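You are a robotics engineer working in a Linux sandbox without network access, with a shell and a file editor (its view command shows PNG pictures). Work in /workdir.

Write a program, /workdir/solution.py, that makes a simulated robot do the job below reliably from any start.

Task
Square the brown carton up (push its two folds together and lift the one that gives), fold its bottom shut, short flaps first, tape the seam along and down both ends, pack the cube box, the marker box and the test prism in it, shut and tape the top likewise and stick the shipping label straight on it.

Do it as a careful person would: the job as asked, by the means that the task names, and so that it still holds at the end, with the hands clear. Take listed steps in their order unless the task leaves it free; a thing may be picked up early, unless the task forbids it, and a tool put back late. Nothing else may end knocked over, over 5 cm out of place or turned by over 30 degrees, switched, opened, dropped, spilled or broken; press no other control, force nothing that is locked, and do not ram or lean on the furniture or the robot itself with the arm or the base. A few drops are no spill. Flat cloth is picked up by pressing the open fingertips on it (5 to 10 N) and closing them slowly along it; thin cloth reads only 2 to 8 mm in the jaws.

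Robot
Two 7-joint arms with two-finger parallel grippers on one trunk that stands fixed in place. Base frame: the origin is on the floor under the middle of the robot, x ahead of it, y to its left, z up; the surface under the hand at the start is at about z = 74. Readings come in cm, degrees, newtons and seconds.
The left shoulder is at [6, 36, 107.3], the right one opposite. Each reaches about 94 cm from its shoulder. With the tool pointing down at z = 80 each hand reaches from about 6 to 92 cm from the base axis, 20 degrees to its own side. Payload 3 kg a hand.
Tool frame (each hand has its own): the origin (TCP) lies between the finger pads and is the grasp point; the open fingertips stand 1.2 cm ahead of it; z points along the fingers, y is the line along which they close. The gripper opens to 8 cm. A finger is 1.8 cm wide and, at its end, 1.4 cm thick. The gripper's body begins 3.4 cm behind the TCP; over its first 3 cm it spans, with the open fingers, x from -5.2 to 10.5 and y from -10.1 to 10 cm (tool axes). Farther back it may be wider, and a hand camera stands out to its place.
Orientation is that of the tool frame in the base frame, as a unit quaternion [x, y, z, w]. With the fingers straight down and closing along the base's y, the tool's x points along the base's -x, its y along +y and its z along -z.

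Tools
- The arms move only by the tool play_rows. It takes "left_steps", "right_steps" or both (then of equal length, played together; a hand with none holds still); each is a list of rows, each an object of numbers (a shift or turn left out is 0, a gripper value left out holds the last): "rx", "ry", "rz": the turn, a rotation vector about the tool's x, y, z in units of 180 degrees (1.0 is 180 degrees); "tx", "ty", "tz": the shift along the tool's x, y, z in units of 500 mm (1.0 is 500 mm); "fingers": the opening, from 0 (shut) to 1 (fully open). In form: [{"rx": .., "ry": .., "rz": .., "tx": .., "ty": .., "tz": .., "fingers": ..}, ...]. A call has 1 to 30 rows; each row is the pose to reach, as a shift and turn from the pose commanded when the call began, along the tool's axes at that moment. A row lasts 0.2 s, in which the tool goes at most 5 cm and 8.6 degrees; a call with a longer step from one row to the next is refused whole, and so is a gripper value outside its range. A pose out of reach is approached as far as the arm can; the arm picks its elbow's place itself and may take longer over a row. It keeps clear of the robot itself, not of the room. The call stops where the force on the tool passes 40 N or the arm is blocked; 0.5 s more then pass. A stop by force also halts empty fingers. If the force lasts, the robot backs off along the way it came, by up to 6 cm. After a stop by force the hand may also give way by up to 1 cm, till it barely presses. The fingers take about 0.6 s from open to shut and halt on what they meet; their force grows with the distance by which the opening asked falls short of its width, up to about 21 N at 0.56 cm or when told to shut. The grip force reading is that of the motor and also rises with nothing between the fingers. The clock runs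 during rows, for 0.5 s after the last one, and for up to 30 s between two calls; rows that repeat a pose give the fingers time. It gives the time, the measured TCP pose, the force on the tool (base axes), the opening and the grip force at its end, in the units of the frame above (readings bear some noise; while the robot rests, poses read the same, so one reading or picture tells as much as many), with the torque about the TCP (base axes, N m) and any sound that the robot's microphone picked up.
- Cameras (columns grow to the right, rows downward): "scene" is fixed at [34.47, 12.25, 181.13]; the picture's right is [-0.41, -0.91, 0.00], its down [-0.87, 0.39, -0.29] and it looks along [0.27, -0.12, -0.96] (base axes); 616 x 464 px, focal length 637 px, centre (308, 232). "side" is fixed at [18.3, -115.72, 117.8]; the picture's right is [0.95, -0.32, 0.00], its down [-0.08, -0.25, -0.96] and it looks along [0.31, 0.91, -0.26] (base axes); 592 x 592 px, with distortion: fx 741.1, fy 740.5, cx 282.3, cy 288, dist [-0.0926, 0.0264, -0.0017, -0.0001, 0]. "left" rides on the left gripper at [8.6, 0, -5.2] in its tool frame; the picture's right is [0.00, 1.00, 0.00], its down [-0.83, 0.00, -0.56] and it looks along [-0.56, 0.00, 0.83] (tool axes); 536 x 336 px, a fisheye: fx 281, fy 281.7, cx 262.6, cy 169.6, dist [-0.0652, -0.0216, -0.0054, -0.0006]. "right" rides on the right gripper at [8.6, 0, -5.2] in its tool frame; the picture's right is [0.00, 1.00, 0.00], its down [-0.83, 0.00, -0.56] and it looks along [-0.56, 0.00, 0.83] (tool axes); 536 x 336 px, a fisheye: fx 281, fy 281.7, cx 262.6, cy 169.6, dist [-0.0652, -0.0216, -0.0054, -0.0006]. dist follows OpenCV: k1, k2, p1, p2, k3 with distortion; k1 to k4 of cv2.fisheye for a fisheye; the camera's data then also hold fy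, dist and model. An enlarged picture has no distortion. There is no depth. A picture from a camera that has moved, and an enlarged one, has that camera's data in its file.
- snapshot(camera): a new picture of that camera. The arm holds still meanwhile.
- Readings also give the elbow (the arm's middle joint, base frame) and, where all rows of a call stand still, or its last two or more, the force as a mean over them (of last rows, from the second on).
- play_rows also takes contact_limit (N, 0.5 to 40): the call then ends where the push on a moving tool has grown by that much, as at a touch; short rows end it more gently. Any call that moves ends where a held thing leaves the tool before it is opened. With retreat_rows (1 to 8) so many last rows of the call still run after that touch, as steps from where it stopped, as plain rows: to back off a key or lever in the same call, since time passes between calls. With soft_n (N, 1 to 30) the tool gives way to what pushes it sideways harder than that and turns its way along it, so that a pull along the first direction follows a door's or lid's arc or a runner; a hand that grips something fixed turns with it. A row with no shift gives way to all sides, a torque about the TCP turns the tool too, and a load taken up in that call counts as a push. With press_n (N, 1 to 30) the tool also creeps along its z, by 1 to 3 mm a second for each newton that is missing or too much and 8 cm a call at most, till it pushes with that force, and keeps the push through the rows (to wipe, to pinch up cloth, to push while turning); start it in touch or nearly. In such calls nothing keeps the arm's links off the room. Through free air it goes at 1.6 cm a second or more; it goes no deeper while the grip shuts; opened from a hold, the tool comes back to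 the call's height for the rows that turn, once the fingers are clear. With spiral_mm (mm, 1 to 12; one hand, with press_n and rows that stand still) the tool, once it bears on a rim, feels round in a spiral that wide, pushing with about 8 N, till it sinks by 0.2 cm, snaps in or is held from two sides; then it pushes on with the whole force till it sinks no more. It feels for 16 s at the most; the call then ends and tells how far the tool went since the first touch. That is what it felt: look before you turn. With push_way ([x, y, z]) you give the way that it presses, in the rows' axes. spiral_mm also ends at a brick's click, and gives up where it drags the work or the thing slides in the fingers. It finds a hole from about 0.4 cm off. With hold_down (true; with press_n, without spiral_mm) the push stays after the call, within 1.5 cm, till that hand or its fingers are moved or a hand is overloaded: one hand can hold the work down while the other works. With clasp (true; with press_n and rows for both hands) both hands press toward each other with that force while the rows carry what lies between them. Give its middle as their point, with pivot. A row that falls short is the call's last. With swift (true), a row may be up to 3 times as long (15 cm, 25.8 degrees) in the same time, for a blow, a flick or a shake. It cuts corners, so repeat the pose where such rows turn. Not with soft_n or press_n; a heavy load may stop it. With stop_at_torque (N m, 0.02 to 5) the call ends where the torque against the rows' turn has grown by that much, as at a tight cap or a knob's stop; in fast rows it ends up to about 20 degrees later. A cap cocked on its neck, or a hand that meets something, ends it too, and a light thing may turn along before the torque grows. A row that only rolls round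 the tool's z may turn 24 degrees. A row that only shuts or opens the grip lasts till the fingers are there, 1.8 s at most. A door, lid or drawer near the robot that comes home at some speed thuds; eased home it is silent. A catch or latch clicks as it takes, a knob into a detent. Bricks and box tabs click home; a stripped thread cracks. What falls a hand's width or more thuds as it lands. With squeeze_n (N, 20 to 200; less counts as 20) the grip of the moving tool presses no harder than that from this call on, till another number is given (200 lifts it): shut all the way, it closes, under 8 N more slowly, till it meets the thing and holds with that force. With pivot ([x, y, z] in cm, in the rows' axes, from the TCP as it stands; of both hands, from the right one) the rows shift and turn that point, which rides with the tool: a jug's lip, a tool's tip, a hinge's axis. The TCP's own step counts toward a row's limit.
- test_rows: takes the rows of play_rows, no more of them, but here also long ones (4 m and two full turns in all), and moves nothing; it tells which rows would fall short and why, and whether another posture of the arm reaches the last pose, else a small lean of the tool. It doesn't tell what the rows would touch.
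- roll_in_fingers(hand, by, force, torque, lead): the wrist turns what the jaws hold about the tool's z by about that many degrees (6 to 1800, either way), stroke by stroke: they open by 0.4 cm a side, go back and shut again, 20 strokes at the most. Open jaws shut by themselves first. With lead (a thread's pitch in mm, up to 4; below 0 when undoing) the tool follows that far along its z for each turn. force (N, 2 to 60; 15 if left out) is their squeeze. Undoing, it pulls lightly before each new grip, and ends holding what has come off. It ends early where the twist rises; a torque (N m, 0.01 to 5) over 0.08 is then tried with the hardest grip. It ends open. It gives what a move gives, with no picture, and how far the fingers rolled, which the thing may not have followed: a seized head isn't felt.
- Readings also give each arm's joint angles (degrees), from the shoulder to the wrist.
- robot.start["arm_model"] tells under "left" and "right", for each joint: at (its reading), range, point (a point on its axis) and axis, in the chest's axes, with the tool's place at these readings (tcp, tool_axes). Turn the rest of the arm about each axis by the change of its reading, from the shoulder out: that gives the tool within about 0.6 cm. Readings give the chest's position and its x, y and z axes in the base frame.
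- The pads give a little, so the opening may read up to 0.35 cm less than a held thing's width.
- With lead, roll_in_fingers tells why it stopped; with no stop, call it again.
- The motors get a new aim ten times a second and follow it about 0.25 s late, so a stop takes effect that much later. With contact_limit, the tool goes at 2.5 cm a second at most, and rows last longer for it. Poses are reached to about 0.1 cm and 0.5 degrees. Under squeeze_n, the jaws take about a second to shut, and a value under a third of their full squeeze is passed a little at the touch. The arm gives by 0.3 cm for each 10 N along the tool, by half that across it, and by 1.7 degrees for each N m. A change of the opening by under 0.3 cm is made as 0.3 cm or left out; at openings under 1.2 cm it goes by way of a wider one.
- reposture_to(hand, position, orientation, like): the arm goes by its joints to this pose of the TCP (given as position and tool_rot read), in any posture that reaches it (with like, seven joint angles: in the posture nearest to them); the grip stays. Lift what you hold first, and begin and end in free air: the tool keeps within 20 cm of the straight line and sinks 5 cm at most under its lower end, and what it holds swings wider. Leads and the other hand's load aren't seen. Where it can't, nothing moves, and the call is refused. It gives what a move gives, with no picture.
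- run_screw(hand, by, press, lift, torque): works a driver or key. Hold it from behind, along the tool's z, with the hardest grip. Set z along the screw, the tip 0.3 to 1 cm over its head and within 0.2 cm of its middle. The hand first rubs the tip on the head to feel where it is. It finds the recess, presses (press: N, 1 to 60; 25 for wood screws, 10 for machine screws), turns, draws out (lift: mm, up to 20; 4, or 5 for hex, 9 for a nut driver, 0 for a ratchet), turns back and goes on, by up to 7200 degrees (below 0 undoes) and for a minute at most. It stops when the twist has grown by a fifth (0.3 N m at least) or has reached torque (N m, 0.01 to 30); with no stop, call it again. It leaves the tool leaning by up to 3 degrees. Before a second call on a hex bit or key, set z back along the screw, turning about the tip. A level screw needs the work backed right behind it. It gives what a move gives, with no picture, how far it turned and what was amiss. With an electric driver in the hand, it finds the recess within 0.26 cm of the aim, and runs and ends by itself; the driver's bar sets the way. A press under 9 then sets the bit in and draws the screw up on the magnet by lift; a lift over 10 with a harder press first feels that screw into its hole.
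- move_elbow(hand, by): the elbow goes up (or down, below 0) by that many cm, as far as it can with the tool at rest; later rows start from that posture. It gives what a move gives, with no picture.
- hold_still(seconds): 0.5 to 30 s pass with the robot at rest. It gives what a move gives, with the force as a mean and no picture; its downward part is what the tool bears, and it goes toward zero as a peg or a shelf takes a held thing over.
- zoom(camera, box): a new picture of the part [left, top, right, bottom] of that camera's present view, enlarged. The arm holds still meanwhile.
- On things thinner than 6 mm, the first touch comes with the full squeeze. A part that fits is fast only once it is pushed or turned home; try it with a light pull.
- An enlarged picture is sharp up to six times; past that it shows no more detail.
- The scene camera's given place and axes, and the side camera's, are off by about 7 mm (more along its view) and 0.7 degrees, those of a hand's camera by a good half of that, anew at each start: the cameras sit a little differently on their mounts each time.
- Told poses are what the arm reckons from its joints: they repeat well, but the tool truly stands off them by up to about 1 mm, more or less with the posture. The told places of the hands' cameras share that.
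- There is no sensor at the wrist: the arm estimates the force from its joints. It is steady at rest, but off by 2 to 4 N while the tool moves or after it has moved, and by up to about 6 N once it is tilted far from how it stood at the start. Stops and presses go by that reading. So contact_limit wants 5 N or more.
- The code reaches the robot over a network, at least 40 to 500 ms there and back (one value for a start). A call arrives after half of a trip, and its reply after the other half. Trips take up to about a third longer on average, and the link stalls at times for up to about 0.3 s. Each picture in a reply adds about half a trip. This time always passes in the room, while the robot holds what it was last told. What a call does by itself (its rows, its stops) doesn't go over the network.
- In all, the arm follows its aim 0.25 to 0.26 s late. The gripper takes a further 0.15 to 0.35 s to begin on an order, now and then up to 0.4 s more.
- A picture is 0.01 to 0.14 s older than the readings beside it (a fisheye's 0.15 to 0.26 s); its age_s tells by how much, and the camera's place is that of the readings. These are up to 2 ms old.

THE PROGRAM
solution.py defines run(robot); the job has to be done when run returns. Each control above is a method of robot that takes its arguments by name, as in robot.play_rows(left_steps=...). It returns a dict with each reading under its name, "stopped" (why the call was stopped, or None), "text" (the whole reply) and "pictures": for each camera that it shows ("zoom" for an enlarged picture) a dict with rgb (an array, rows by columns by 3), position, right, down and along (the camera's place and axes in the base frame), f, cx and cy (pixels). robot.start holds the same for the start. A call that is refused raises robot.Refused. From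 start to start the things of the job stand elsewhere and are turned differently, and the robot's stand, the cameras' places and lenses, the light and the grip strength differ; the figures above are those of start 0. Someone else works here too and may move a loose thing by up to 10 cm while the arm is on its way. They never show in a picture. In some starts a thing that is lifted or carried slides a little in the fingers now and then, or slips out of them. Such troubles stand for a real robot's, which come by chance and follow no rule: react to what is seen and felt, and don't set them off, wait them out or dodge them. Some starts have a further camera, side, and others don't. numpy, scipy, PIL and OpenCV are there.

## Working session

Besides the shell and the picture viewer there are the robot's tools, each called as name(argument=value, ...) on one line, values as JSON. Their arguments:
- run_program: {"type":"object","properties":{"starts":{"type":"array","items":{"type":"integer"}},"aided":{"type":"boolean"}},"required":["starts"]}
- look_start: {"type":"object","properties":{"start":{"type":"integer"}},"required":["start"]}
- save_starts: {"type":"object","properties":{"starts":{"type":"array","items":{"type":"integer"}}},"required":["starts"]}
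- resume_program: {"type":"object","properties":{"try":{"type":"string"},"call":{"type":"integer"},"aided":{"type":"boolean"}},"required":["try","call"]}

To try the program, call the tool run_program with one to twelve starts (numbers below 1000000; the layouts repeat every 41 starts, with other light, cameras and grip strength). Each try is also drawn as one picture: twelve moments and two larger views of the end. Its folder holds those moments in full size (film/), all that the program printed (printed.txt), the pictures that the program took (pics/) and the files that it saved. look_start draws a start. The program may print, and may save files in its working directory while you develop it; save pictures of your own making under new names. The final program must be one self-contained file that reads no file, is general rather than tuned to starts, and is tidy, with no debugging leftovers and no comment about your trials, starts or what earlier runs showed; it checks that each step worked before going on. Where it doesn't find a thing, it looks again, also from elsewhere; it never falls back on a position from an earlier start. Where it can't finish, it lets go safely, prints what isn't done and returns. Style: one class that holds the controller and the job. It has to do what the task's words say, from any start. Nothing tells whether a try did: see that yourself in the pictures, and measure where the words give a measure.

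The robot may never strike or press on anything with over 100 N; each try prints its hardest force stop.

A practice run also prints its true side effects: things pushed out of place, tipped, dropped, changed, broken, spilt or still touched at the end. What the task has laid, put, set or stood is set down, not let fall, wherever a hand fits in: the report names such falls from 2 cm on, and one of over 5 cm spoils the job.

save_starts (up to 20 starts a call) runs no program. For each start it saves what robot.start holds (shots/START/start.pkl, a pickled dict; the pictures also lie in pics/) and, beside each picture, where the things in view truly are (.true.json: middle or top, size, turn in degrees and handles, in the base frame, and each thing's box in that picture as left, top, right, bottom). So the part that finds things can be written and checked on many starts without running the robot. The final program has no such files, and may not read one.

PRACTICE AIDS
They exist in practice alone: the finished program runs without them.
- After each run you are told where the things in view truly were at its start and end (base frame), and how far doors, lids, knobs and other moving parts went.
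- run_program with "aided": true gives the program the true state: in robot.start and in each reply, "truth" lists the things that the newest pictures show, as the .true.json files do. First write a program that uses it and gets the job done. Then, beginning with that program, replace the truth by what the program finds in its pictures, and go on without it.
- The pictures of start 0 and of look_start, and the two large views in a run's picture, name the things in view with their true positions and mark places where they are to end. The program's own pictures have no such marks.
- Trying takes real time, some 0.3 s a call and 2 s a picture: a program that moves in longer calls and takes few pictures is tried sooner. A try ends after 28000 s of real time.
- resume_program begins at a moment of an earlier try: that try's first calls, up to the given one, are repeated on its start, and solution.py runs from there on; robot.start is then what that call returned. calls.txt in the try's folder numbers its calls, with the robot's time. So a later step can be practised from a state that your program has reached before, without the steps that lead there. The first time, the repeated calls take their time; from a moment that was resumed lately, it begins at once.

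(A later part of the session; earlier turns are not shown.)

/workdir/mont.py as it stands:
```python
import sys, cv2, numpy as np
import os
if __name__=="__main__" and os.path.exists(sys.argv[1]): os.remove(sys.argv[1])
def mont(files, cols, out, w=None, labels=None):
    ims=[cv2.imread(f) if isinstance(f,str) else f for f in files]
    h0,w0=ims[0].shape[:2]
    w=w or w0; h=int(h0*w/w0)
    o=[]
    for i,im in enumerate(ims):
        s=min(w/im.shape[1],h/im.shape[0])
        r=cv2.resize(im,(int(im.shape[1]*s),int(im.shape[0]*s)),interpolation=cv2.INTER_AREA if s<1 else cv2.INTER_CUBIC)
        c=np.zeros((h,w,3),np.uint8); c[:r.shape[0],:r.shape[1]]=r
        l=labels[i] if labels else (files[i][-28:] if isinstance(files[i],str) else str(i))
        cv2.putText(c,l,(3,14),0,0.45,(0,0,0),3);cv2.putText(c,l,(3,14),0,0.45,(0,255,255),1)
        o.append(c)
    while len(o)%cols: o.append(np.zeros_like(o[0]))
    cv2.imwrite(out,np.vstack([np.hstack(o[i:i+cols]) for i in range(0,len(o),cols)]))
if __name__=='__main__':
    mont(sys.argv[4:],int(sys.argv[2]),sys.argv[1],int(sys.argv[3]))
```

```bash
cd /workdir; cat src/c_robot.py
```

```text
def other(hand):
    return HANDS[hand == "left"]


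class CartonJob:
    """The controller of both arms, and the job."""

    def __init__(self, robot):
        self.robot, self.now = robot, robot.start
        origin, axes = np.array(self.now["chest position"]), np.array(self.now["chest axes"])
        self.arm = {hand: arm_model(self.now["arm_model"][hand], origin, axes) for hand in HANDS}
        self.aim = {hand: self.pose(hand) for hand in HANDS}
        self.camera = {hand: self.camera_of(hand, self.now["pictures"][hand]) for hand in HANDS}
        self.columns = [block(arm.point[0] - 15 * Z, np.eye(3), (16, 16, 44)) for arm in self.arm.values()]
        self.columns.append(block(origin - 20 * X, np.eye(3), (12, 12, 200)))
        self.things = {}
        self.near_edge, self.right_end, self.left_end = 20.0, -90.0, 70.0
        self.gun = self.gun_home = self.carton = self.label = self.leaflet = self.station = None
        self.items, self.sounds, self.barred = {}, [], []
        self.held, self.taken_at = dict.fromkeys(HANDS), {}
        self.lower, self.label_side = OPEN, 1

    # ------------------------------------------------------------ readings and plain moves

    def call(self, control, **arguments):
        reply = getattr(self.robot, control)(**arguments)
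        if "left_position" in reply:
            self.now = reply
        self.sounds += re.findall(r"\w+", " ".join(re.findall(r"heard: (.*)", reply["text"])))
        for hand in HANDS:
            emptied = self.held[hand] != "label" and self.opening(hand) < 1
            told = "the held thing left" in reply["text"] and f"({other(hand)} hand)" not in reply["text"]
            if self.held[hand] and (emptied or told):
                name = self.held[hand]
                self.carry(hand)
                self.aim = {each: self.pose(each) for each in HANDS}
                raise Stopped(f"the {name} slipped out of the hand")
        return reply

    def pose(self, hand):
        return vec(*self.now[hand + "_position"]), Rotation.from_quat(self.now[hand + "_tool_rot"]).as_matrix()

    def joints(self, hand):
        return vec(*self.now[hand + "_joint angles"])

    def force(self, hand):
        return vec(*self.now.get(hand + "_mean force", self.now[hand + "_force"]))

    def opening(self, hand):
        return self.now[hand + "_grip_width"]

    def wait(self, seconds):
        self.call("hold_still", seconds=seconds)

    def try_move(self, step=3.5, swing=7.5, rest=2, options=None, **paths):
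        """Take the hands through poses, each with an opening or not; gives the reason if they stopped."""
        count = max(len(path) for path in paths.values())
        paths = {hand: [self.aim[hand], *path] + [path[-1]] * (count - len(path)) for hand, path in paths.items()}
        rows = {hand: path[1:] + path[-1:] * rest for hand, path in in_steps(paths, step, swing).items()}
        while any(rows.values()):
            size = min(next((i for i, row in enumerate(path[:30]) if angle_between(self.aim[hand][1], row[1]) > 160),
                            min(len(path), 30)) for hand, path in rows.items())
            steps = {hand + "_steps": [self.row(hand, *row) for row in path[:size]] for hand, path in rows.items()}
            try:
                reply = self.call("play_rows", **steps, **(options or {}))
            except self.robot.Refused as refusal:
                return str(refusal)
            trouble = reply["stopped"] or ("a pose is out of reach" if "out of reach" in reply["text"] else None)
            if trouble:
                self.aim.update({hand: self.pose(hand) for hand in (HANDS if reply["stopped"] else rows)})
                brushed = re.search(r"row (\d+) \(\w+ hand\): the held thing left", trouble)
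                if not brushed:
                    return trouble
                size = int(brushed[1])
            else:
                self.aim.update({hand: path[size - 1][:2] for hand, path in rows.items()})
            rows = {hand: path[size:] for hand, path in rows.items()}
        return None

    def move(self, **arguments):
        trouble = self.try_move(**arguments)
        if trouble:
            raise Stopped(f"a move was stopped ({trouble})")

    def attempt(self, action, *arguments, **named):
        """Do an action; if it is stopped, take the hands clear. Tells whether it ran to its end."""
        try:
            action(*arguments, **named)
        except Stopped:
            self.back_off()
            return False
        return True

    def back_off(self):
        """Draw the hands back along their fingers, and up."""
        for hand in HANDS[::-1]:
            position, axes = self.aim[hand]
            if self.held[hand] is None and self.now[hand + "_gripper_force"] > 5:
                self.try_move(**{hand: [(position, axes, min(self.opening(hand) + 2.5, 8))]})
            back, clear = position - 3 * axes[:, 2], TABLE + (38 if self.held[hand] == "tape gun" else 27)
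            if position[2] < clear:
                self.try_move(step=1.5, **{hand: [(back, axes), (back + Z * max(clear - back[2], 0), axes)]})

    def row(self, hand, position, axes, opening=None):
        start, start_axes = self.aim[hand]
        shift = start_axes.T @ (position - start) / 50
        twist = Rotation.from_matrix(start_axes.T @ axes).as_rotvec() / np.pi
        row = dict(zip(("tx", "ty", "tz", "rx", "ry", "rz"), map(float, (*shift, *twist))))
        return row if opening is None else {**row, "fingers": float(opening) / 8}

    def grip(self, **openings):
        self.move(**{hand: [(*self.aim[hand], opening)] for hand, opening in openings.items()})

    def withdraw(self, step=2.5, **shifts):
        self.move(step=step, rest=0, **{hand: [shifted(self.aim[hand], by)] for hand, by in shifts.items()})

    # ------------------------------------------------------------ choosing postures and getting there

    def boxes(self, *without):
        return [box for name, boxes in self.things.items() if name not in without for box in boxes]

    def room_gap(self, hand, q, count=None, past_other=False):
        """Least gap to the room of the first `count` spheres of the arm, for each posture."""
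        arm = self.arm[hand]
        balls, radius = arm_balls(arm, q)[..., :count, :], arm.radius[:count]
        gap = np.minimum(self.left_end + WALL_GAP - balls[..., 1], balls[..., 2] - TABLE)
        for box in self.boxes():
            gap = np.minimum(gap, distance_to(balls, box))
        for i, column in enumerate(self.columns):
            first = 7 if i == HANDS.index(hand) else 0
            gap[..., first:] = np.minimum(gap[..., first:], distance_to(balls[..., first:, :], column))
        gap = np.minimum((gap - radius).min(-1), (arm.limits[3, 1] - 8 - q[..., 3]) / 2)
        if count is None:
            own = ball_gap(balls[..., LINK_BALLS + 2:, :], radius[LINK_BALLS + 2:], balls[..., :8, :], radius[:8])
            gap = np.minimum(gap, 2 + own.min((-1, -2)))
        if past_other:
            second = self.arm[other(hand)]
            fixed = arm_balls(second, self.joints(other(hand)))
            gap = np.minimum(gap, ball_gap(balls, radius, fixed, second.radius).min((-1, -2)) - 1.5)
        return gap

    def rate(self, hand, poses, q):
        """The joint traces along the poses from the postures q, and what each costs in room, joint range and speed."""
        arm = self.arm[hand]
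        trace, short = follow(arm, q, poses)
        margin = np.minimum(trace - arm.limits[:, 0], arm.limits[:, 1] - trace).min((0, 2))
        speed = np.abs(np.diff(trace, axis=0, prepend=trace[:1])).max((0, 2))
        gap = self.room_gap(hand, trace, LINK_BALLS).min(0)
        strain = np.maximum([4 - gap, 4 - margin / 5, speed / 5 - 3], 0) ** 2
        stiffness = 0.06 / (agility(arm, trace).min(0) ** 2 + 0.002)
        detour = np.abs(q - self.joints(hand)) @ (1, 1, 1, 0.5, 0.6, 0.5, 0.3) / 150 + 25 * self.is_barred(hand, q)
        return trace, strain.sum(0) + stiffness + 100 * np.maximum(short - 0.3, 0) + detour

    def is_barred(self, hand, q):
        """For each posture, whether it is like one to which the arm has just found no way."""
        return sum(np.abs(q - goal).max(1) < 30 for each, goal in self.barred if each == hand) > 0

    def ways(self, hand, poses, scatter=None):
        """The best joint traces along the poses and their costs; `scatter` keeps them near the present posture."""
        arm, now, random = self.arm[hand], self.joints(hand), np.random.default_rng(0)

        def round_about(q, degrees):
            return solve(arm, q + random.normal(0, degrees, q.shape), poses[0], 10)[0]

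        if scatter is not None:
            q = np.vstack([now, round_about(np.tile(now, (40, 1)), scatter)]) if scatter else now[None]
            trace, cost = self.rate(hand, poses, q[np.abs(q - now).max(1) <= 2 * scatter])
            best = np.argsort(cost)[:24]
            return trace[:, best], cost[best]
        q = postures(arm, poses[0], now)
        if not len(q):
            return np.tile(now, (len(poses), 1, 1)), vec(1e4)
        trace, cost = self.rate(hand, poses, q)
        if 7 < cost.min() < 500:
            more = self.rate(hand, poses, round_about(np.repeat(q[np.argsort(cost)[:5]], 12, 0), 7))
            trace, cost = np.hstack([trace, more[0]]), np.hstack([cost, more[1]])
        order = np.argsort(cost)
        best = order[np.sort(np.unique(np.round(trace[0, order] / 24), axis=0, return_index=True)[1])][:24]
        return trace[:, best], cost[best]

    def plan(self, keep=None, **paths):
        """The cost of the best postures from which the hands can follow the paths, and the traces of those postures.

        `keep` tells for a hand within how many degrees of its present posture it has to begin.
        """
        count = max(len(path) for path in paths.values())
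        poses = in_steps({hand: list(path) + [path[-1]] * (count - len(path)) for hand, path in paths.items()}, 4.5, 9)
        found = {hand: self.ways(hand, path, (keep or {}).get(hand)) for hand, path in poses.items()}
        if len(found) == 1:
            (hand, (trace, cost)), = found.items()
            return cost[0], {hand: trace[:, 0]}
        (left, left_cost), (right, right_cost) = found["left"], found["right"]
        some = np.linspace(0, len(left) - 1, min(len(left), 40)).astype(int)
        gap = ball_gap(arm_balls(self.arm["left"], left[some])[:, :, None], self.arm["left"].radius,
                       arm_balls(self.arm["right"], right[some])[:, None], self.arm["right"].radius)
        gap[..., LINK_BALLS:, LINK_BALLS:] = gap[..., LINK_BALLS - 3:, -8:] = gap[..., -8:, LINK_BALLS - 3:] = 99
        cost = left_cost[:, None] + right_cost + np.maximum(5 - gap.min((0, 3, 4)), 0) ** 2
        i, j = np.unravel_index(cost.argmin(), cost.shape)
        return cost[i, j], {"left": left[:, i], "right": right[:, j]}

    def prepare(self, *choices):
        """Bring the hands to the start of the best of these sets of paths; gives its number."""
        for _ in range(4):
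            plans = [self.plan(**paths) for paths in choices]
            best = int(np.argmin([cost for cost, _ in plans]))
            cost, traces = plans[best]
            if cost > 60:
                raise RuntimeError("the arms have no posture for the next move")
            if len(traces) == 1:
                (hand, trace), = traces.items()
                if self.room_gap(hand, trace, past_other=True).min() < min(3, self.room_gap(hand, trace).min()):
                    self.retire(other(hand))
            if self.travel({hand: trace[0] for hand, trace in traces.items()}):
                self.aim.update({hand: self.pose(hand) for hand in traces})
                return best
        raise RuntimeError("an arm finds no clear way")

    def first_in_reach(self, choices):
        """The first of these sets of paths that the arms follow with ease, or else the best."""
        costs = []
        for paths in choices:
            costs.append(self.plan(**paths)[0])
            if costs[-1] < 20:
                break
        return choices[int(np.argmin(costs))]

    def swing_elbow(self, hand, *moves):
        """With the tool at rest, raise or lower the elbow to where the arm makes the coming moves best."""
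        arm = self.arm[hand]
        paths = joined({each: [self.aim[each]] for each in HANDS}, *moves)
        best = self.plan({hand: 15, other(hand): 0}, **paths)[1][hand][0]
        axes, shift = chain(arm, np.array([self.joints(hand), best]))
        rise = np.diff((axes[:, 3] @ arm.point[3] + shift[:, 3])[:, 2])[0]
        if abs(rise) > 1:
            self.call("move_elbow", hand=hand, by=float(rise))

    def route(self, hand, goal, seed=0):
        """Postures by way of which the arm gets to the goal clear of everything, or None."""
        arm, start, random = self.arm[hand], self.joints(hand), np.random.default_rng(seed)
        ends = self.room_gap(hand, np.array([start, goal]), past_other=True)
        if ends[1] < min(0.5, self.room_gap(hand, goal[None])[0]):
            return None
        knots = np.linspace(start, goal, 4)[None]
        for scatter in (0, 25, 15, 40, 15, 8)[seed > 0:]:
            knots = np.repeat(knots, 100 if scatter else 1, 0)
            own, shared = (random.normal(size=(len(knots) - 1, count, 7)) for count in (2, 1))
            knots[1:, 1:3] += scatter * (0.6 * own + 0.8 * shared) * vec(1, 0.7, 1, 0.7, 1, 1, 1)
            knots[:, 1:3] = np.clip(knots[:, 1:3], arm.limits[:, 0] + 5, arm.limits[:, 1] - 5)
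            q = np.concatenate([np.linspace(knots[:, i], knots[:, i + 1], 9, axis=1) for i in range(3)], 1)
            way = np.cumsum(np.abs(np.diff(q, axis=1, prepend=q[:, :1])).max(2), 1)
            wanted = np.minimum(3.5, np.minimum(ends[0] + way / 20, ends[1] + (way[:, -1:] - way) / 20))
            lack = np.maximum(wanted - self.room_gap(hand, q, past_other=True), 0).max(1)
            lack[0] += seed > 0 and scatter == 25
            best = np.argmin(lack * 100 + way[:, -1])
            knots = knots[best:best + 1]
            if lack[best] < 0.5:
                return knots[0] if scatter else knots[0, ::3]
        return knots[0] if lack[best] < 2 else None

    def travel(self, goals):
        """Bring the arms into these postures in turn, making room if need be; tells whether they got there."""
        orders = dict.fromkeys((tuple(goals), tuple(goals)[::-1]))
        for make_room in (False, True):
            for order in orders:
                if make_room:
                    self.retire(other(order[0]))
                failed = next((hand for hand in order if not self.go_round(hand, goals[hand])), None)
                if not failed:
                    self.barred.clear()
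                    return True
        self.barred.append((failed, goals[failed]))
        return False

    def go_round(self, hand, goal):
        """Take the arm to the posture by a clear route, if it has one that the robot accepts."""
        for seed in range(5):
            knots = self.route(hand, goal, seed)
            if knots is None:
                return False
            try:
                for a, b in zip(knots, knots[1:]):
                    self.swing(hand, a, b)
            except self.robot.Refused:
                continue
            except Stopped:
                self.barred.append((hand, goal))
                raise
            return True
        return False

    def swing(self, hand, a, b):
        """Go by the joints from posture a to b, in legs that keep near a straight line."""
        arm = self.arm[hand]
        points = [tool_pose(arm, q)[0] for q in (a, (a + b) / 2, b)]
        bow = np.linalg.norm(points[1] - (points[0] + points[2]) / 2)
        if bow > 6 or points[1][2] < min(points[0][2], points[2][2]) - 2 or np.abs(b - a)[:6].max() > 80:
            self.swing(hand, a, (a + b) / 2)
            self.swing(hand, (a + b) / 2, b)
        elif np.abs(b - self.joints(hand)).max() > 0.7:
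            position, axes = tool_pose(arm, b)
            reply = self.call("reposture_to", hand=hand, position=position.tolist(), like=b.tolist(),
                              orientation=Rotation.from_matrix(axes).as_quat().tolist())
            self.aim[hand] = self.pose(hand)
            if reply["stopped"]:
                raise Stopped(f"an arm was stopped on its way ({reply['stopped']})")

    def lookout(self, hand, target):
        """A pose, out of the other hand's way, whose camera looks at the target."""
        side = unit(vec(-16, 26 if hand == "left" else -26, 0))
        return vec(*target[:2], TABLE + 41) + side * 27, frame(leaning(side, 8), x=side)

    def lookout_posture(self, hand, target):
        arm = self.arm[hand]
        q = postures(arm, self.lookout(hand, target), arm.zero)
        cost = np.abs(q - arm.zero) @ (1, 1, 1, 0.5, 1, 0.5, 0.3) + 20 * np.maximum(4 - self.room_gap(hand, q), 0) ** 2
        return q[np.argmin(cost + 300 * self.is_barred(hand, q))]

    def go_to_lookouts(self):
        for _ in range(4):
            try:
                if self.travel({hand: self.lookout_posture(hand, self.station.at) for hand in HANDS}):
                    return
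            except Stopped:
                self.back_off()
        raise RuntimeError("an arm finds no clear way")

    def retire(self, hand):
        """Take the arm out to its own side, if it finds a way."""
        self.go_round(hand, self.lookout_posture(hand, vec(58, 5 if hand == "left" else -25, 0)))

    def carry(self, hand, name=None, balls=()):
        """Note what the hand holds, with spheres (place in the tool frame, radius) that cover it."""
        arm = self.arm[hand]
        self.held[hand], self.taken_at[hand] = name, self.aim[hand]
        for i, (at, radius) in enumerate((list(balls) + HAND_BALLS[-8:])[:8]):
            arm.ball[i - 8], arm.radius[i - 8] = arm.tcp + arm.tool @ at, radius
        self.things.pop(name, None)
```

```bash
cd /workdir; grep -n "^##" runs/080_start73/log.txt | tail -42 | cut -c1-220; cat vt.py
```

```text
265:## plan ['right'] 19.6 [array([  77,  -91, -106,  160, -154,   28,  -36])]
266:## plan ['right'] 6.8 [array([ 55,  -6, -61, 160, 118,  64, -72])]
267:## plan ['right'] 23.3 [array([ -90,   72,   61,  161,  -56,  -26, -140])]
268:## plan ['right'] 4.9 [array([ 60, -17, -59, 157, 113,  38, -66])]
269:## plan ['right'] 9.1 [array([ -96,   76,   72,  147, -132,    1,  -55])]
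270:## plan ['left', 'right'] 2.2 [array([  25,   17,   13,  115,    8,   34, -126]), array([  8,  16,   0, 111,  19,  59, -25])]
271:## plan ['left', 'right'] 2.7 [array([  25,   17,   13,  115,    8,   34, -126]), array([ 14,   7,  -4, 129,  46,  32, -54])]
272:## plan ['left', 'right'] 2.7 [array([  25,   22,    8,  104,   29,   54, -138]), array([ 14,   7,  -4, 129,  46,  32, -54])]
284:## saw [ 60.5 -14.9] y-46.0 o92.6 f[] s0.94 | C[60.0, -14.7, 90.5] y-46 t180 I[63.2, -11.6, 82.4] w[87.7] b90,90,-,90 t0,0,1,-0 
285:## plan ['right'] 16.9 [array([ 57, -12, -60, 163, 127,  58, -78])]
286:## plan ['right'] 373.3 [array([  78,  -95, -112,  148, -164,    4,  -36])]
287:## plan ['right'] 9.3 [array([ 61, -21, -57, 159, 126,  33, -75])]
288:## plan ['right'] 11.1 [array([-100,   80,   75,  151, -146,    9,  -40])]
289:## plan ['right'] 1.6 [array([  4,   8, -18, 147,  97,  78, -63])]
290:## plan ['right'] 6.7 [array([-102,   83,   78,  154,    0,   12, -190])]
291:## plan ['right'] 1.5 [array([  6,   0, -15, 147,  91,  63, -55])]
292:## plan ['right'] 3.1 [array([-101,   78,   78,  153,  -34,   13, -156])]
293:## plan ['left', 'right'] 2.4 [array([ 37,  15,   5, 118,   0,  30, -94]), array([ 10,  24,  -1,  97,  15,  69, -41])]
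294:## plan ['left', 'right'] 2.2 [array([ 37,  15,   5, 118,   0,  30, -94]), array([ 11,  15,  -4, 115,  42,  48, -69])]
295:## plan ['left', 'right'] 2.6 [array([  22,   17,   18,  115,   28,   37, -116]), array([ 11,  15,  -4, 115,  42,  48, -69])]
307:## saw [ 61.3 -15.1] y-25.0 o92.8 f[] s0.96 | C[60.5, -15.1, 90.5] y-25 t180 I[62.4, -11.0, 82.4] w[87.7] b90,90,-,90 t0,0,1,-0 
308:## plan ['right'] 1.6 [array([  4,   9, -18, 145,  97,  79, -63])]
309:## plan ['right'] 6.3 [array([-101,   82,   78,  153,    4,   13, -193])]
310:## plan ['right'] 1.5 [array([  7,   1, -16, 146,  91,  64, -55])]
311:## plan ['right'] 3.1 [array([-100,   79,   78,  152,  -34,   14, -156])]
312:## plan ['right'] 1.6 [array([  4,   9, -18, 145,  97,  79, -63])]
313:## plan ['right'] 6.3 [array([-101,   82,   78,  153,    4,   13, -193])]
314:## plan ['right'] 1.5 [array([  7,   1, -16, 146,  91,  64, -55])]
315:## plan ['right'] 3.1 [array([-100,   79,   78,  152,  -34,   14, -156])]
327:## saw [60.2 -8.5] y-40.0 o92.0 f[ 3. -0. -1. -0.] s0.89 | C[65.2, -2.3, 79.2] y-40 t90 I[59.9, -8.6, 74.8] w[87.7] b-,-,-,- t-1,0,1,-0 
328:## == turn call 255 t 635 cpu 11
329:## plan ['left', 'right'] 3.6 [array([  5,  38,  40,  84, -26,  67, -82]), array([ 19,  -2,   4, 140,  21,  26, -45])]
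330:## plan ['left', 'right'] 3.6 [array([  5,  38,  40,  84, -26,  67, -82]), array([ 19,  -2,   4, 140,  21,  26, -45])]
339:## saw [60.3 -8.3] y-39.8 o92.0 f[-39.   0. -48.  -0.] s0.89 | C[65.3, -2.1, 79.2] y-40 t90 I[60.1, -8.4, 74.8] w[87.7] b-,-,-,- t-46,0,-45,-0 
340:## plan ['left'] 10000.0 [array([ 22, -23,   5, 132,   7,  64, -35])]
341:## plan ['left'] 10000.0 [array([ 22, -23,   5, 132,   7,  64, -35])]
342:## costs [999 999]
343:## FAILED in pack call 265: the arms have no posture for the next move
375:## plan ['right'] 2.0 [array([ -9,  42, -11,  67,  -6,  92, -33])]
379:## plan ['right'] 2.1 [array([-55,  69,  68,  70, -65, 102,  -7])]
380:## plan ['right'] 3.2 [array([ 18,  62, -56,  73,  31,  86, -50])]
390:## plan ['right'] 0.8 [array([ -92,   61,   87,  121,  -75,   51, -156])]
"""offline harness for survey pictures"""
import pickle,glob,time,numpy as np,cv2
from mont import mont
np.set_printoptions(precision=2,suppress=True,linewidth=170)
src=''.join(open(f).read() for f in sorted(glob.glob('/workdir/src/*.py')))
exec(compile(src,'job','exec'),globals())
class R0:
    def __init__(s,n): s.start=pickle.load(open(f'/workdir/shots/{n%41 if n%41<40 else 0}/start.pkl','rb'))
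def survey(n):
    d=pickle.load(open(f'/workdir/runs/038_start{n}/survey.pkl','rb')); j=CartonJob(R0(n)); V=[]
    for h,p,T,r in d: j.now=r; V.append(j.develop(h,p))
    return j,V,d[-1][2]
def show(view,solids=None,mask=None):
    im=view.rgb[:,:,::-1].copy(); im[view.hidden>.5]//=2
    if mask is not None: cv2.drawContours(im,cv2.findContours(np.uint8(mask),cv2.RETR_LIST,cv2.CHAIN_APPROX_NONE)[0],-1,(255,0,255),1)
    if solids is not None:
        for p in outline(view,solids)[1]: cv2.circle(im,np.int32(p+.5).tolist(),0,(0,255,0),-1)
    return im
def load(run,stage,left=None,right=None):
    S=pickle.load(open(glob.glob(f'/workdir/runs/{run}*')[0]+f'/state_{stage}.pkl','rb')); j=CartonJob.__new__(CartonJob); vars(j).update(S)
    j.now={}; j.barred=[]; j.taken_at={}; J=CartonJob(R0(0)); j.columns=J.columns; j.arm=J.arm
    for h,q in (('left',left),('right',right)):
        setq(j,h,j.arm[h].zero if q is None else q)
    return j
def setq(j,h,q):
    q=np.array(q,float); p,R=tool_pose(j.arm[h],q); j.now[h+'_joint angles']=q; j.now[h+'_position']=p; j.now[h+'_tool_rot']=Rotation.from_matrix(R).as_quat(); j.now[h+'_grip_width']=4; j.aim[h]=(p,R)
def why(j,tr):
    o=''
    for h,t in tr.items():
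        arm=j.arm[h]; m=np.minimum(t-arm.limits[:,0],arm.limits[:,1]-t); g=j.room_gap(h,t,LINK_BALLS)
        o+=f"{h[0]}{t[0].round().astype(int).tolist()} margin {m.min():.0f}(j{m.min(0).argmin()+1}) gap {g.min():.1f}@{g.argmin()} sp {np.abs(np.diff(t,axis=0)).max():.0f} | "
    if len(tr)==2:
        G=ball_gap(arm_balls(j.arm['left'],tr['left']),j.arm['left'].radius,arm_balls(j.arm['right'],tr['right']),j.arm['right'].radius); G[:,LINK_BALLS:,LINK_BALLS:]=G[:,LINK_BALLS-3:,-8:]=G[:,-8:,LINK_BALLS-3:]=99
        i=np.unravel_index(G.argmin(),G.shape); o+=f'mutual {G.min():.1f} at {[int(a) for a in i]} of {len(G)}'
    return o
```

```bash
cd /workdir; cat src/a_head.py | sed -n 1,110p; cat dry.py; cat src/y_run.py
```

```text
"""Erect a carton, pack it, tape it shut and label it, with two arms and their hand cameras.

Lengths are in cm and angles in degrees, in the robot's base frame. A pose is (position, axes).
"""
import re
from contextlib import suppress
from types import SimpleNamespace

import cv2
import numpy as np
from scipy.spatial.transform import Rotation

X, Y, Z = np.eye(3)
HANDS = ("left", "right")
TABLE, TABLE_LENGTH = 74.0, 124.0
WALL_GAP = 6.5  # from the table's left end to the board on the wall
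TIP = 1.2  # the fingertips stand this far ahead of the TCP
GIVE = 0.03  # an arm gives way by this much for each newton

# The carton: inner length and width, height of its walls, width of its flaps, thickness of the card.
LENGTH, WIDTH, WALL, FLAP, SHORT_FLAP, CARD = 22.0, 16.0, 10.1, 8.0, 7.65, 0.35
LID = WALL + 2 * CARD  # height of the shut carton
STATION_YAW = -40.0  # heading of the seam while the carton is folded and packed
SQUEEZE = 0.5  # each hand aims this far into a wall that it clasps


class Stopped(RuntimeError):
    """A move did not go as it should; the step may be tried again."""


class Unseen(RuntimeError):
    """The pictures do not show what was looked for."""


# ---------------------------------------------------------------- geometry

def vec(*values):
    return np.array(values, float)


def unit(v):
    return np.asarray(v, float) / np.linalg.norm(v)


def sin(angle):
    return np.sin(np.radians(angle))


def cos(angle):
    return np.cos(np.radians(angle))


def wrap(angle, period=360.0):
    return (angle + period / 2) % period - period / 2


def heading(v):
    return np.degrees(np.arctan2(v[1], v[0]))


def turn(axis, angle):
    return Rotation.from_rotvec(unit(axis) * np.radians(angle)).as_matrix()


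def frame(z, x=None, y=None):
    """Axes with the given z, and with x or y as near as can be to the one given."""
    z = unit(z)
    x = unit(x - z * (x @ z)) if y is None else unit(np.cross(y, z))
    return np.column_stack([x, np.cross(z, x), z])


def leaning(side, lean):
    """Direction of fingers that point down from a hand which leans toward `side`."""
    return -Z * cos(lean) - side * sin(lean)


def shifted(pose, by):
    return (pose[0] + by, *pose[1:])


def angle_between(a, b):
    return np.degrees(np.arccos(np.clip((np.trace(a.T @ b) - 1) / 2, -1, 1)))


def blend(a, b, count):
    """`count` even steps from pose a to pose b."""
    twist = Rotation.from_matrix(a[1].T @ b[1]).as_rotvec()
    return [(a[0] + (b[0] - a[0]) * f, a[1] @ Rotation.from_rotvec(twist * f).as_matrix(), *b[2:])
            for f in np.arange(1, count + 1) / count]


def in_steps(paths, step, swing):
    """Cut paths of equal length, whose poses are reached together, into short steps."""
    out = {hand: [path[0]] for hand, path in paths.items()}
    for i in range(1, len(next(iter(paths.values())))):
        need = max(max(np.linalg.norm(p[i][0] - p[i - 1][0]) / step, angle_between(p[i - 1][1], p[i][1]) / swing)
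                   for p in paths.values())
        for hand, path in paths.items():
            out[hand] += blend(path[i - 1], path[i], max(1, int(np.ceil(need - 1e-3))))
    return out


def joined(*parts):
    """Moves of one hand or both, which follow each other, as a path of the same length for each hand."""
    paths = {hand: [next(part[hand][0] for part in parts if hand in part)]
             for hand in HANDS if any(hand in part for part in parts)}
    for part in parts:
        count = max(map(len, part.values()))
        for hand, path in paths.items():
            path += part.get(hand, [])
"""kinematic dry run over layouts: python dry.py 0 1 2"""
from vt import *
import sys, json, traceback
from lay import truth
def table(n):
    import json
    f=f'shots/{n}/pics/000_scene'; d=json.load(open(f+'.json')); im=cv2.imread(f+'.png')[:,:,::-1].astype(float)+4
    v=CartonJob.view_of({**d,'rgb':im}); return v
TAB=json.load(open('tab.json'))
class Refused(Exception): pass
class Dry(CartonJob):
    def __init__(s,n):
        r=R0(n); r.Refused=Refused; CartonJob.__init__(s,r); s.now=dict(s.now); s.T=truth(n); s.n=n; s.notes=[]; s.op={'left':8,'right':8}; s.stage=''; s.legs=0
    def note(s,t):
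        t=f'{s.stage}:{t}'
        if t not in s.notes: s.notes.append(t)
    def opening(s,h): return s.op[h]
    def force(s,h): s.fl=not getattr(s,'fl',0); return Z*0
    def wait(s,t): pass
    def picture(s,*a): return None
    def call(s,c,**a):
        if c=='move_elbow':
            if getattr(s,'loud',0): print('elbow',a,s.lastplan[0],s.lastplan[1][a['hand']][0].round())
            setq(s,a['hand'],s.lastplan[1][a['hand']][0]); return
        assert c=='reposture_to',c; setq(s,a['hand'],a['like']); s.legs+=1; return {'stopped':None}
    def try_move(s,step=3.5,swing=7.5,rest=2,options=None,**paths):
        who=sys._getframe(1); who=who.f_back if who.f_code.co_name=='move' else who; name=who.f_code.co_name
        count=max(map(len,paths.values())); paths={h:[s.aim[h],*p]+[p[-1]]*(count-len(p)) for h,p in paths.items()}
        for h,p in in_steps(paths,3,7).items():
            tr,short=follow(s.arm[h],s.joints(h)[None],p)
            if short[0]>.6: s.note(f'{name} {h} short {short[0]:.0f}')
            balls=arm_balls(s.arm[h],tr[:,0]); 
            for k,bx in s.things.items():
                if k in('carton','label') or k=='tape gun' and name in('grasp_gun','slide_gun','withdraw','grip','lay_gun_down','take_gun','release_gun') or k=='feeder' and name in('take_label','grip') and s.stage=='label' or k==getattr(s,'item',0): continue
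                g=np.min([distance_to(balls,b)-s.arm[h].radius for b in bx],0)
                if g.min()<-.2: s.note(f'{name} {h} ball{g.min(0).argmin()} {k} {g.min():.0f}')
            setq(s,h,tr[-1,0]); s.aim[h]=p[-1][:2]
            if getattr(s,'loud',0)==h: print(name,p[-1][0].round(),tr[-1,0].round().astype(int),short.round(1))
            if len(p[-1])>2: s.op[h]=p[-1][2]
        s.sounds.append('rip')
        if name=='grip' and s.op['right']==0: s.op['right']=2.15
        if name=='grip' and s.op['left']==0 and s.stage=='pack': s.op['left']=ITEMS[s.item][1]
    def prepare(s,*ch):
        s.costs=[]; who=sys._getframe(1).f_code.co_name
        try: return CartonJob.prepare(s,*ch)
        finally:
            if min(s.costs)>22: s.note(f'{who} cost {min(s.costs):.0f}')
    def plan(s,keep=None,**p):
        s.lastplan=r=CartonJob.plan(s,keep,**p); s.costs=getattr(s,'costs',[])+[r[0]]; return r
    def clasp(s,goals,*a):
        f=s.force; k=[0]
        def force(h): k[0]+=1; return s.carton.u*(-20 if k[0]==3 else 0)
        s.force=force; CartonJob.clasp(s,goals,*a); del s.force
    def survey(s):
        T=s.T; s.near_edge,s.left_end,s.right_end,lx,ly,lyaw=TAB[str(s.n)]
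        s.station=place(max(55,s.near_edge+15),-10,STATION_YAW); s.note_leaflet(place(lx,ly,lyaw))
        g=T.get('red tape gun') or dict(handles=[[s.near_edge+15,-45,0]],yaw=0); s.note_gun(place(*g['handles'][0][:2],g['yaw']))
        c=T['brown carton']; s.note_carton(place(*c['centre'][:2],c['yaw'],opening=2),lying_shape(2))
        l=T['shipping label']; s.note_label(place(*l['centre'][:2],l['yaw']-90))
        for k in ITEMS:
            if k in T: s.note_item(k,place(*T[k]['centre'][:2],T[k]['yaw']+90*(k=='test prism')))
            else: s.note('no '+k)
        s.gun_home=s.gun; s.home=dict(s.items); s.lookout_views(None)
    def lookout_views(s,*a,**k): s.go_to_lookouts(); return []
    def look_at_carton(s,shape,extras,spread):
        s.lookout_views(); c=s.carton; e=extras[0]; c=place(*c.at[:2],c.yaw,opening=e[0],flaps=np.array(e[1:],float)); s.note_carton(c,shape(e)); return c
    def find_gun(s,v): s.gun.score=1; return s.gun
    def find_label(s,v): return s.label
    def find_item(s,v,name): return s.items.get(name) or s.home[name]
    def drag_item(s,name,way):
        a=s.items[name].at; CartonJob.drag_item(s,name,way); s.note(f'DRAG {name[:4]} {(s.items[name].at-a)[:2].round()} {way[-1].yaw-way[0].yaw:.0f}')
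    def pack_item(s,name):
        s.item=name
        if name in s.home: CartonJob.pack_item(s,name)
        s.item=0
    def bare_stretches(s):
        top=s.hinge()+CARD*Z
        for hand,end in zip(HANDS,(-1,1)):
            out=end*s.carton.u; s.prepare(*({hand:[(top+13*side+17*Z,frame(leaning(side,5),x=side))]} for side in (turn(Z,by)@out for by in (0,-15,15))))
        return 0
    def lies_in_carton(s,name):
        c=s.carton; s.prepare({"left":[(c.at-2*c.v+33*Z,frame(leaning(c.v,25),x=-c.v))]}); return True
    def label_skew(s): s.lookout_views(); return 0
def dry(n,until=None):
    j=Dry(n); t0=time.time()
    for name,step in zip("survey room square stand splay short long tape turn pack short2 long2 tape2 label tidy".split(),j.steps().values()):
        j.stage=name
        if name==until: return j
        try: step()
        except Exception as e:
            j.note('FAIL '+(str(e) if isinstance(e,RuntimeError) else repr(e)[:100])+' in '+'>'.join(f.name for f in traceback.extract_tb(e.__traceback__)[1:5]))
            j.held=dict.fromkeys(HANDS)
            for h in HANDS: j.carry(h); setq(j,h,j.lookout_posture(h,j.station.at))
            if name in('room','square','stand','turn'): break
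    print(n,'xe',j.near_edge,'st',j.station.at[:2],'legs',j.legs,'cpu %.0f'%(time.time()-t0),' | '.join(j.notes),flush=True)
    return j
if __name__=='__main__':
    for n in sys.argv[1:]: dry(int(n))

    # ------------------------------------------------------------ the job

    def put_back(self, hand):
        """Set what the hand holds down where it was taken."""
        if self.held[hand]:
            pose = self.taken_at[hand]
            self.prepare({hand: [shifted(pose, 14 * Z), pose]})
            self.try_move(step=0.5, options={"contact_limit": 8}, **{hand: [pose]})
            self.carry(hand)
            self.grip(**{hand: min(self.opening(hand) + 2.5, 8)})
            self.back_off()

    def tidy_up(self):
        """Put the gun back where it lay, and take the hands away."""
        if self.gun_home:
            self.bring_gun_to(self.gun_home)
            self.go_to_lookouts()

    def give_up(self):
        for action in (self.back_off, lambda: self.put_back("left"), lambda: self.put_back("right"), self.tidy_up):
            with suppress(RuntimeError, self.robot.Refused):
                action()

    def steps(self):
        return {
            "find the things": self.survey,
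            "make room": self.make_room,
            "square the carton up": self.square_up,
            "stand it bottom up": lambda: self.stand_up(OPEN),
            "spread the bottom's long flaps": self.spread_long_flaps,
            "fold the bottom's short flaps": self.fold_short_flaps,
            "fold the bottom's long flaps": self.fold_long_flaps,
            "tape the bottom": self.tape,
            "turn the carton over": self.turn_over,
            "pack it": self.pack,
            "fold the top's short flaps": self.fold_short_flaps,
            "fold the top's long flaps": self.fold_long_flaps,
            "tape the top": self.tape,
            "stick the label on": self.put_label_on,
            "put the tape gun back": self.tidy_up,
        }

    def run(self):
        steps = self.steps()
        for number, step in enumerate(steps.values()):
            try:
                step()
            except (RuntimeError, self.robot.Refused) as trouble:
                self.give_up()
                print(f"Stopped, as {trouble}. Not done: {'; '.join(list(steps)[number:])}.")
                return
        print("The carton is packed, taped and labelled.")


def run(robot):
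    CartonJob(robot).run()
```

```bash
cd /workdir; head -60 runs/080_start73/log.txt | grep "^##" | cut -c1-260; ls runs/080_start73 runs/080_start73/film
```

```text
## tab 48 47 -78 leaf [ 98.4 -17.5] cam [-0.   0.2 -0.3 -0.1 -0.2 -0. ] [-0.4  0.3  0.6 -0.2  0.3  0.1] carton:[0.  0.2]-0 pe gun:-  label:[-0.3  0.3]0 er box:[-0.   0.2]1  prism:[0.1 0.4]1 be box:[ 27.3 -17. ]-6
## == survey call 11 t 12 cpu 4
## plan ['right'] 2.4 [array([  88,  -61,  -92,  121,  -76,   52, -156])]
## plan ['right'] 0.9 [array([  94,  -63, -106,  120,  -85,   42, -151])]
## plan ['right'] 6.3 [array([ 48,  44, -64, 120,  84,  40, 106])]
## plan ['right'] 1.1 [array([ 128,  -63, -108,   63,  -62,  111,  -10])]
## saw [ 65.9 -11.4] y-83.5 o2.5 f[] s0.99 | C[65.8, -11.7, 74.2] y-83 t0 I[61.3, -12.2, 82.3] w[] b-,-0,0,- t-,-,-,- 
## == room call 32 t 52 cpu 1
## plan ['left', 'right'] 2.2 [array([ 23,  33,   6, 102,  -1,  43, -55]), array([  2,  31, -10, 104,  32,  56, -34])]
## saw [ 66.1 -11.7] y-82.7 o92.4 f[] s0.93 | C[66.1, -12.1, 74.2] y-83 t0 I[61.7, -12.6, 82.3] w[92.1] b-,0,0,-0 t-,-,0,-0 
## == square call 48 t 121 cpu 2
## plan ['right'] 2453.9 [array([ 118,  -51,  -95,  160, -164,   81, -143])]
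## plan ['right'] 14.9 [array([ -28,   -1,   64,  156, -146,   59,   77])]
## plan ['right'] 56.7 [array([-46, -88, 102, 147, 152,  24,  31])]
## plan ['right'] 6.5 [array([ -70,   29,   99,  155, -143,   56,   46])]
## plan ['right'] 14.6 [array([ 33,  -2, -22, 157, 152,  58, -79])]
## plan ['right'] 4271.9 [array([-83,  41,  86, 153, 152,  39,  63])]
## plan ['right'] 8.5 [array([-59, -26,  78, 155, 148,  50, -49])]
## plan ['right'] 17.4 [array([  90,  -90, -102,  150, -154,   29,  -30])]
## plan ['right'] 2.9 [array([ 86,  36, -83, 154, 137,  90, -51])]
## plan ['right'] 13.0 [array([ -84,   82,   70,  156,  -26,  -23, -165])]
## plan ['right'] 2.4 [array([-83, -40,  87, 152, 130,  79, -41])]
## plan ['right'] 10.2 [array([ -83,  -77,   91,  156,  150,  102, -199])]
## plan ['left', 'right'] 2.7 [array([  23,   26,    8,   99,   14,   46, -152]), array([  9,  19,   0, 107,  21,  55, -10])]
runs/080_start73:
calls.txt
film
film.png
log.txt
pics
printed.txt
solution.py
state_failed.pkl
state_long.pkl
state_room.pkl
state_short.pkl
state_splay.pkl
state_square.pkl
state_stand.pkl
state_survey.pkl
state_tape.pkl
state_turn.pkl
views.pkl

runs/080_start73/film:
00_0s.png
01_23s.png
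02_51s.png
03_80s.png
04_140s.png
05_177s.png
06_236s.png
07_296s.png
08_368s.png
09_464s.png
10_577s.png
11_699s.png
```

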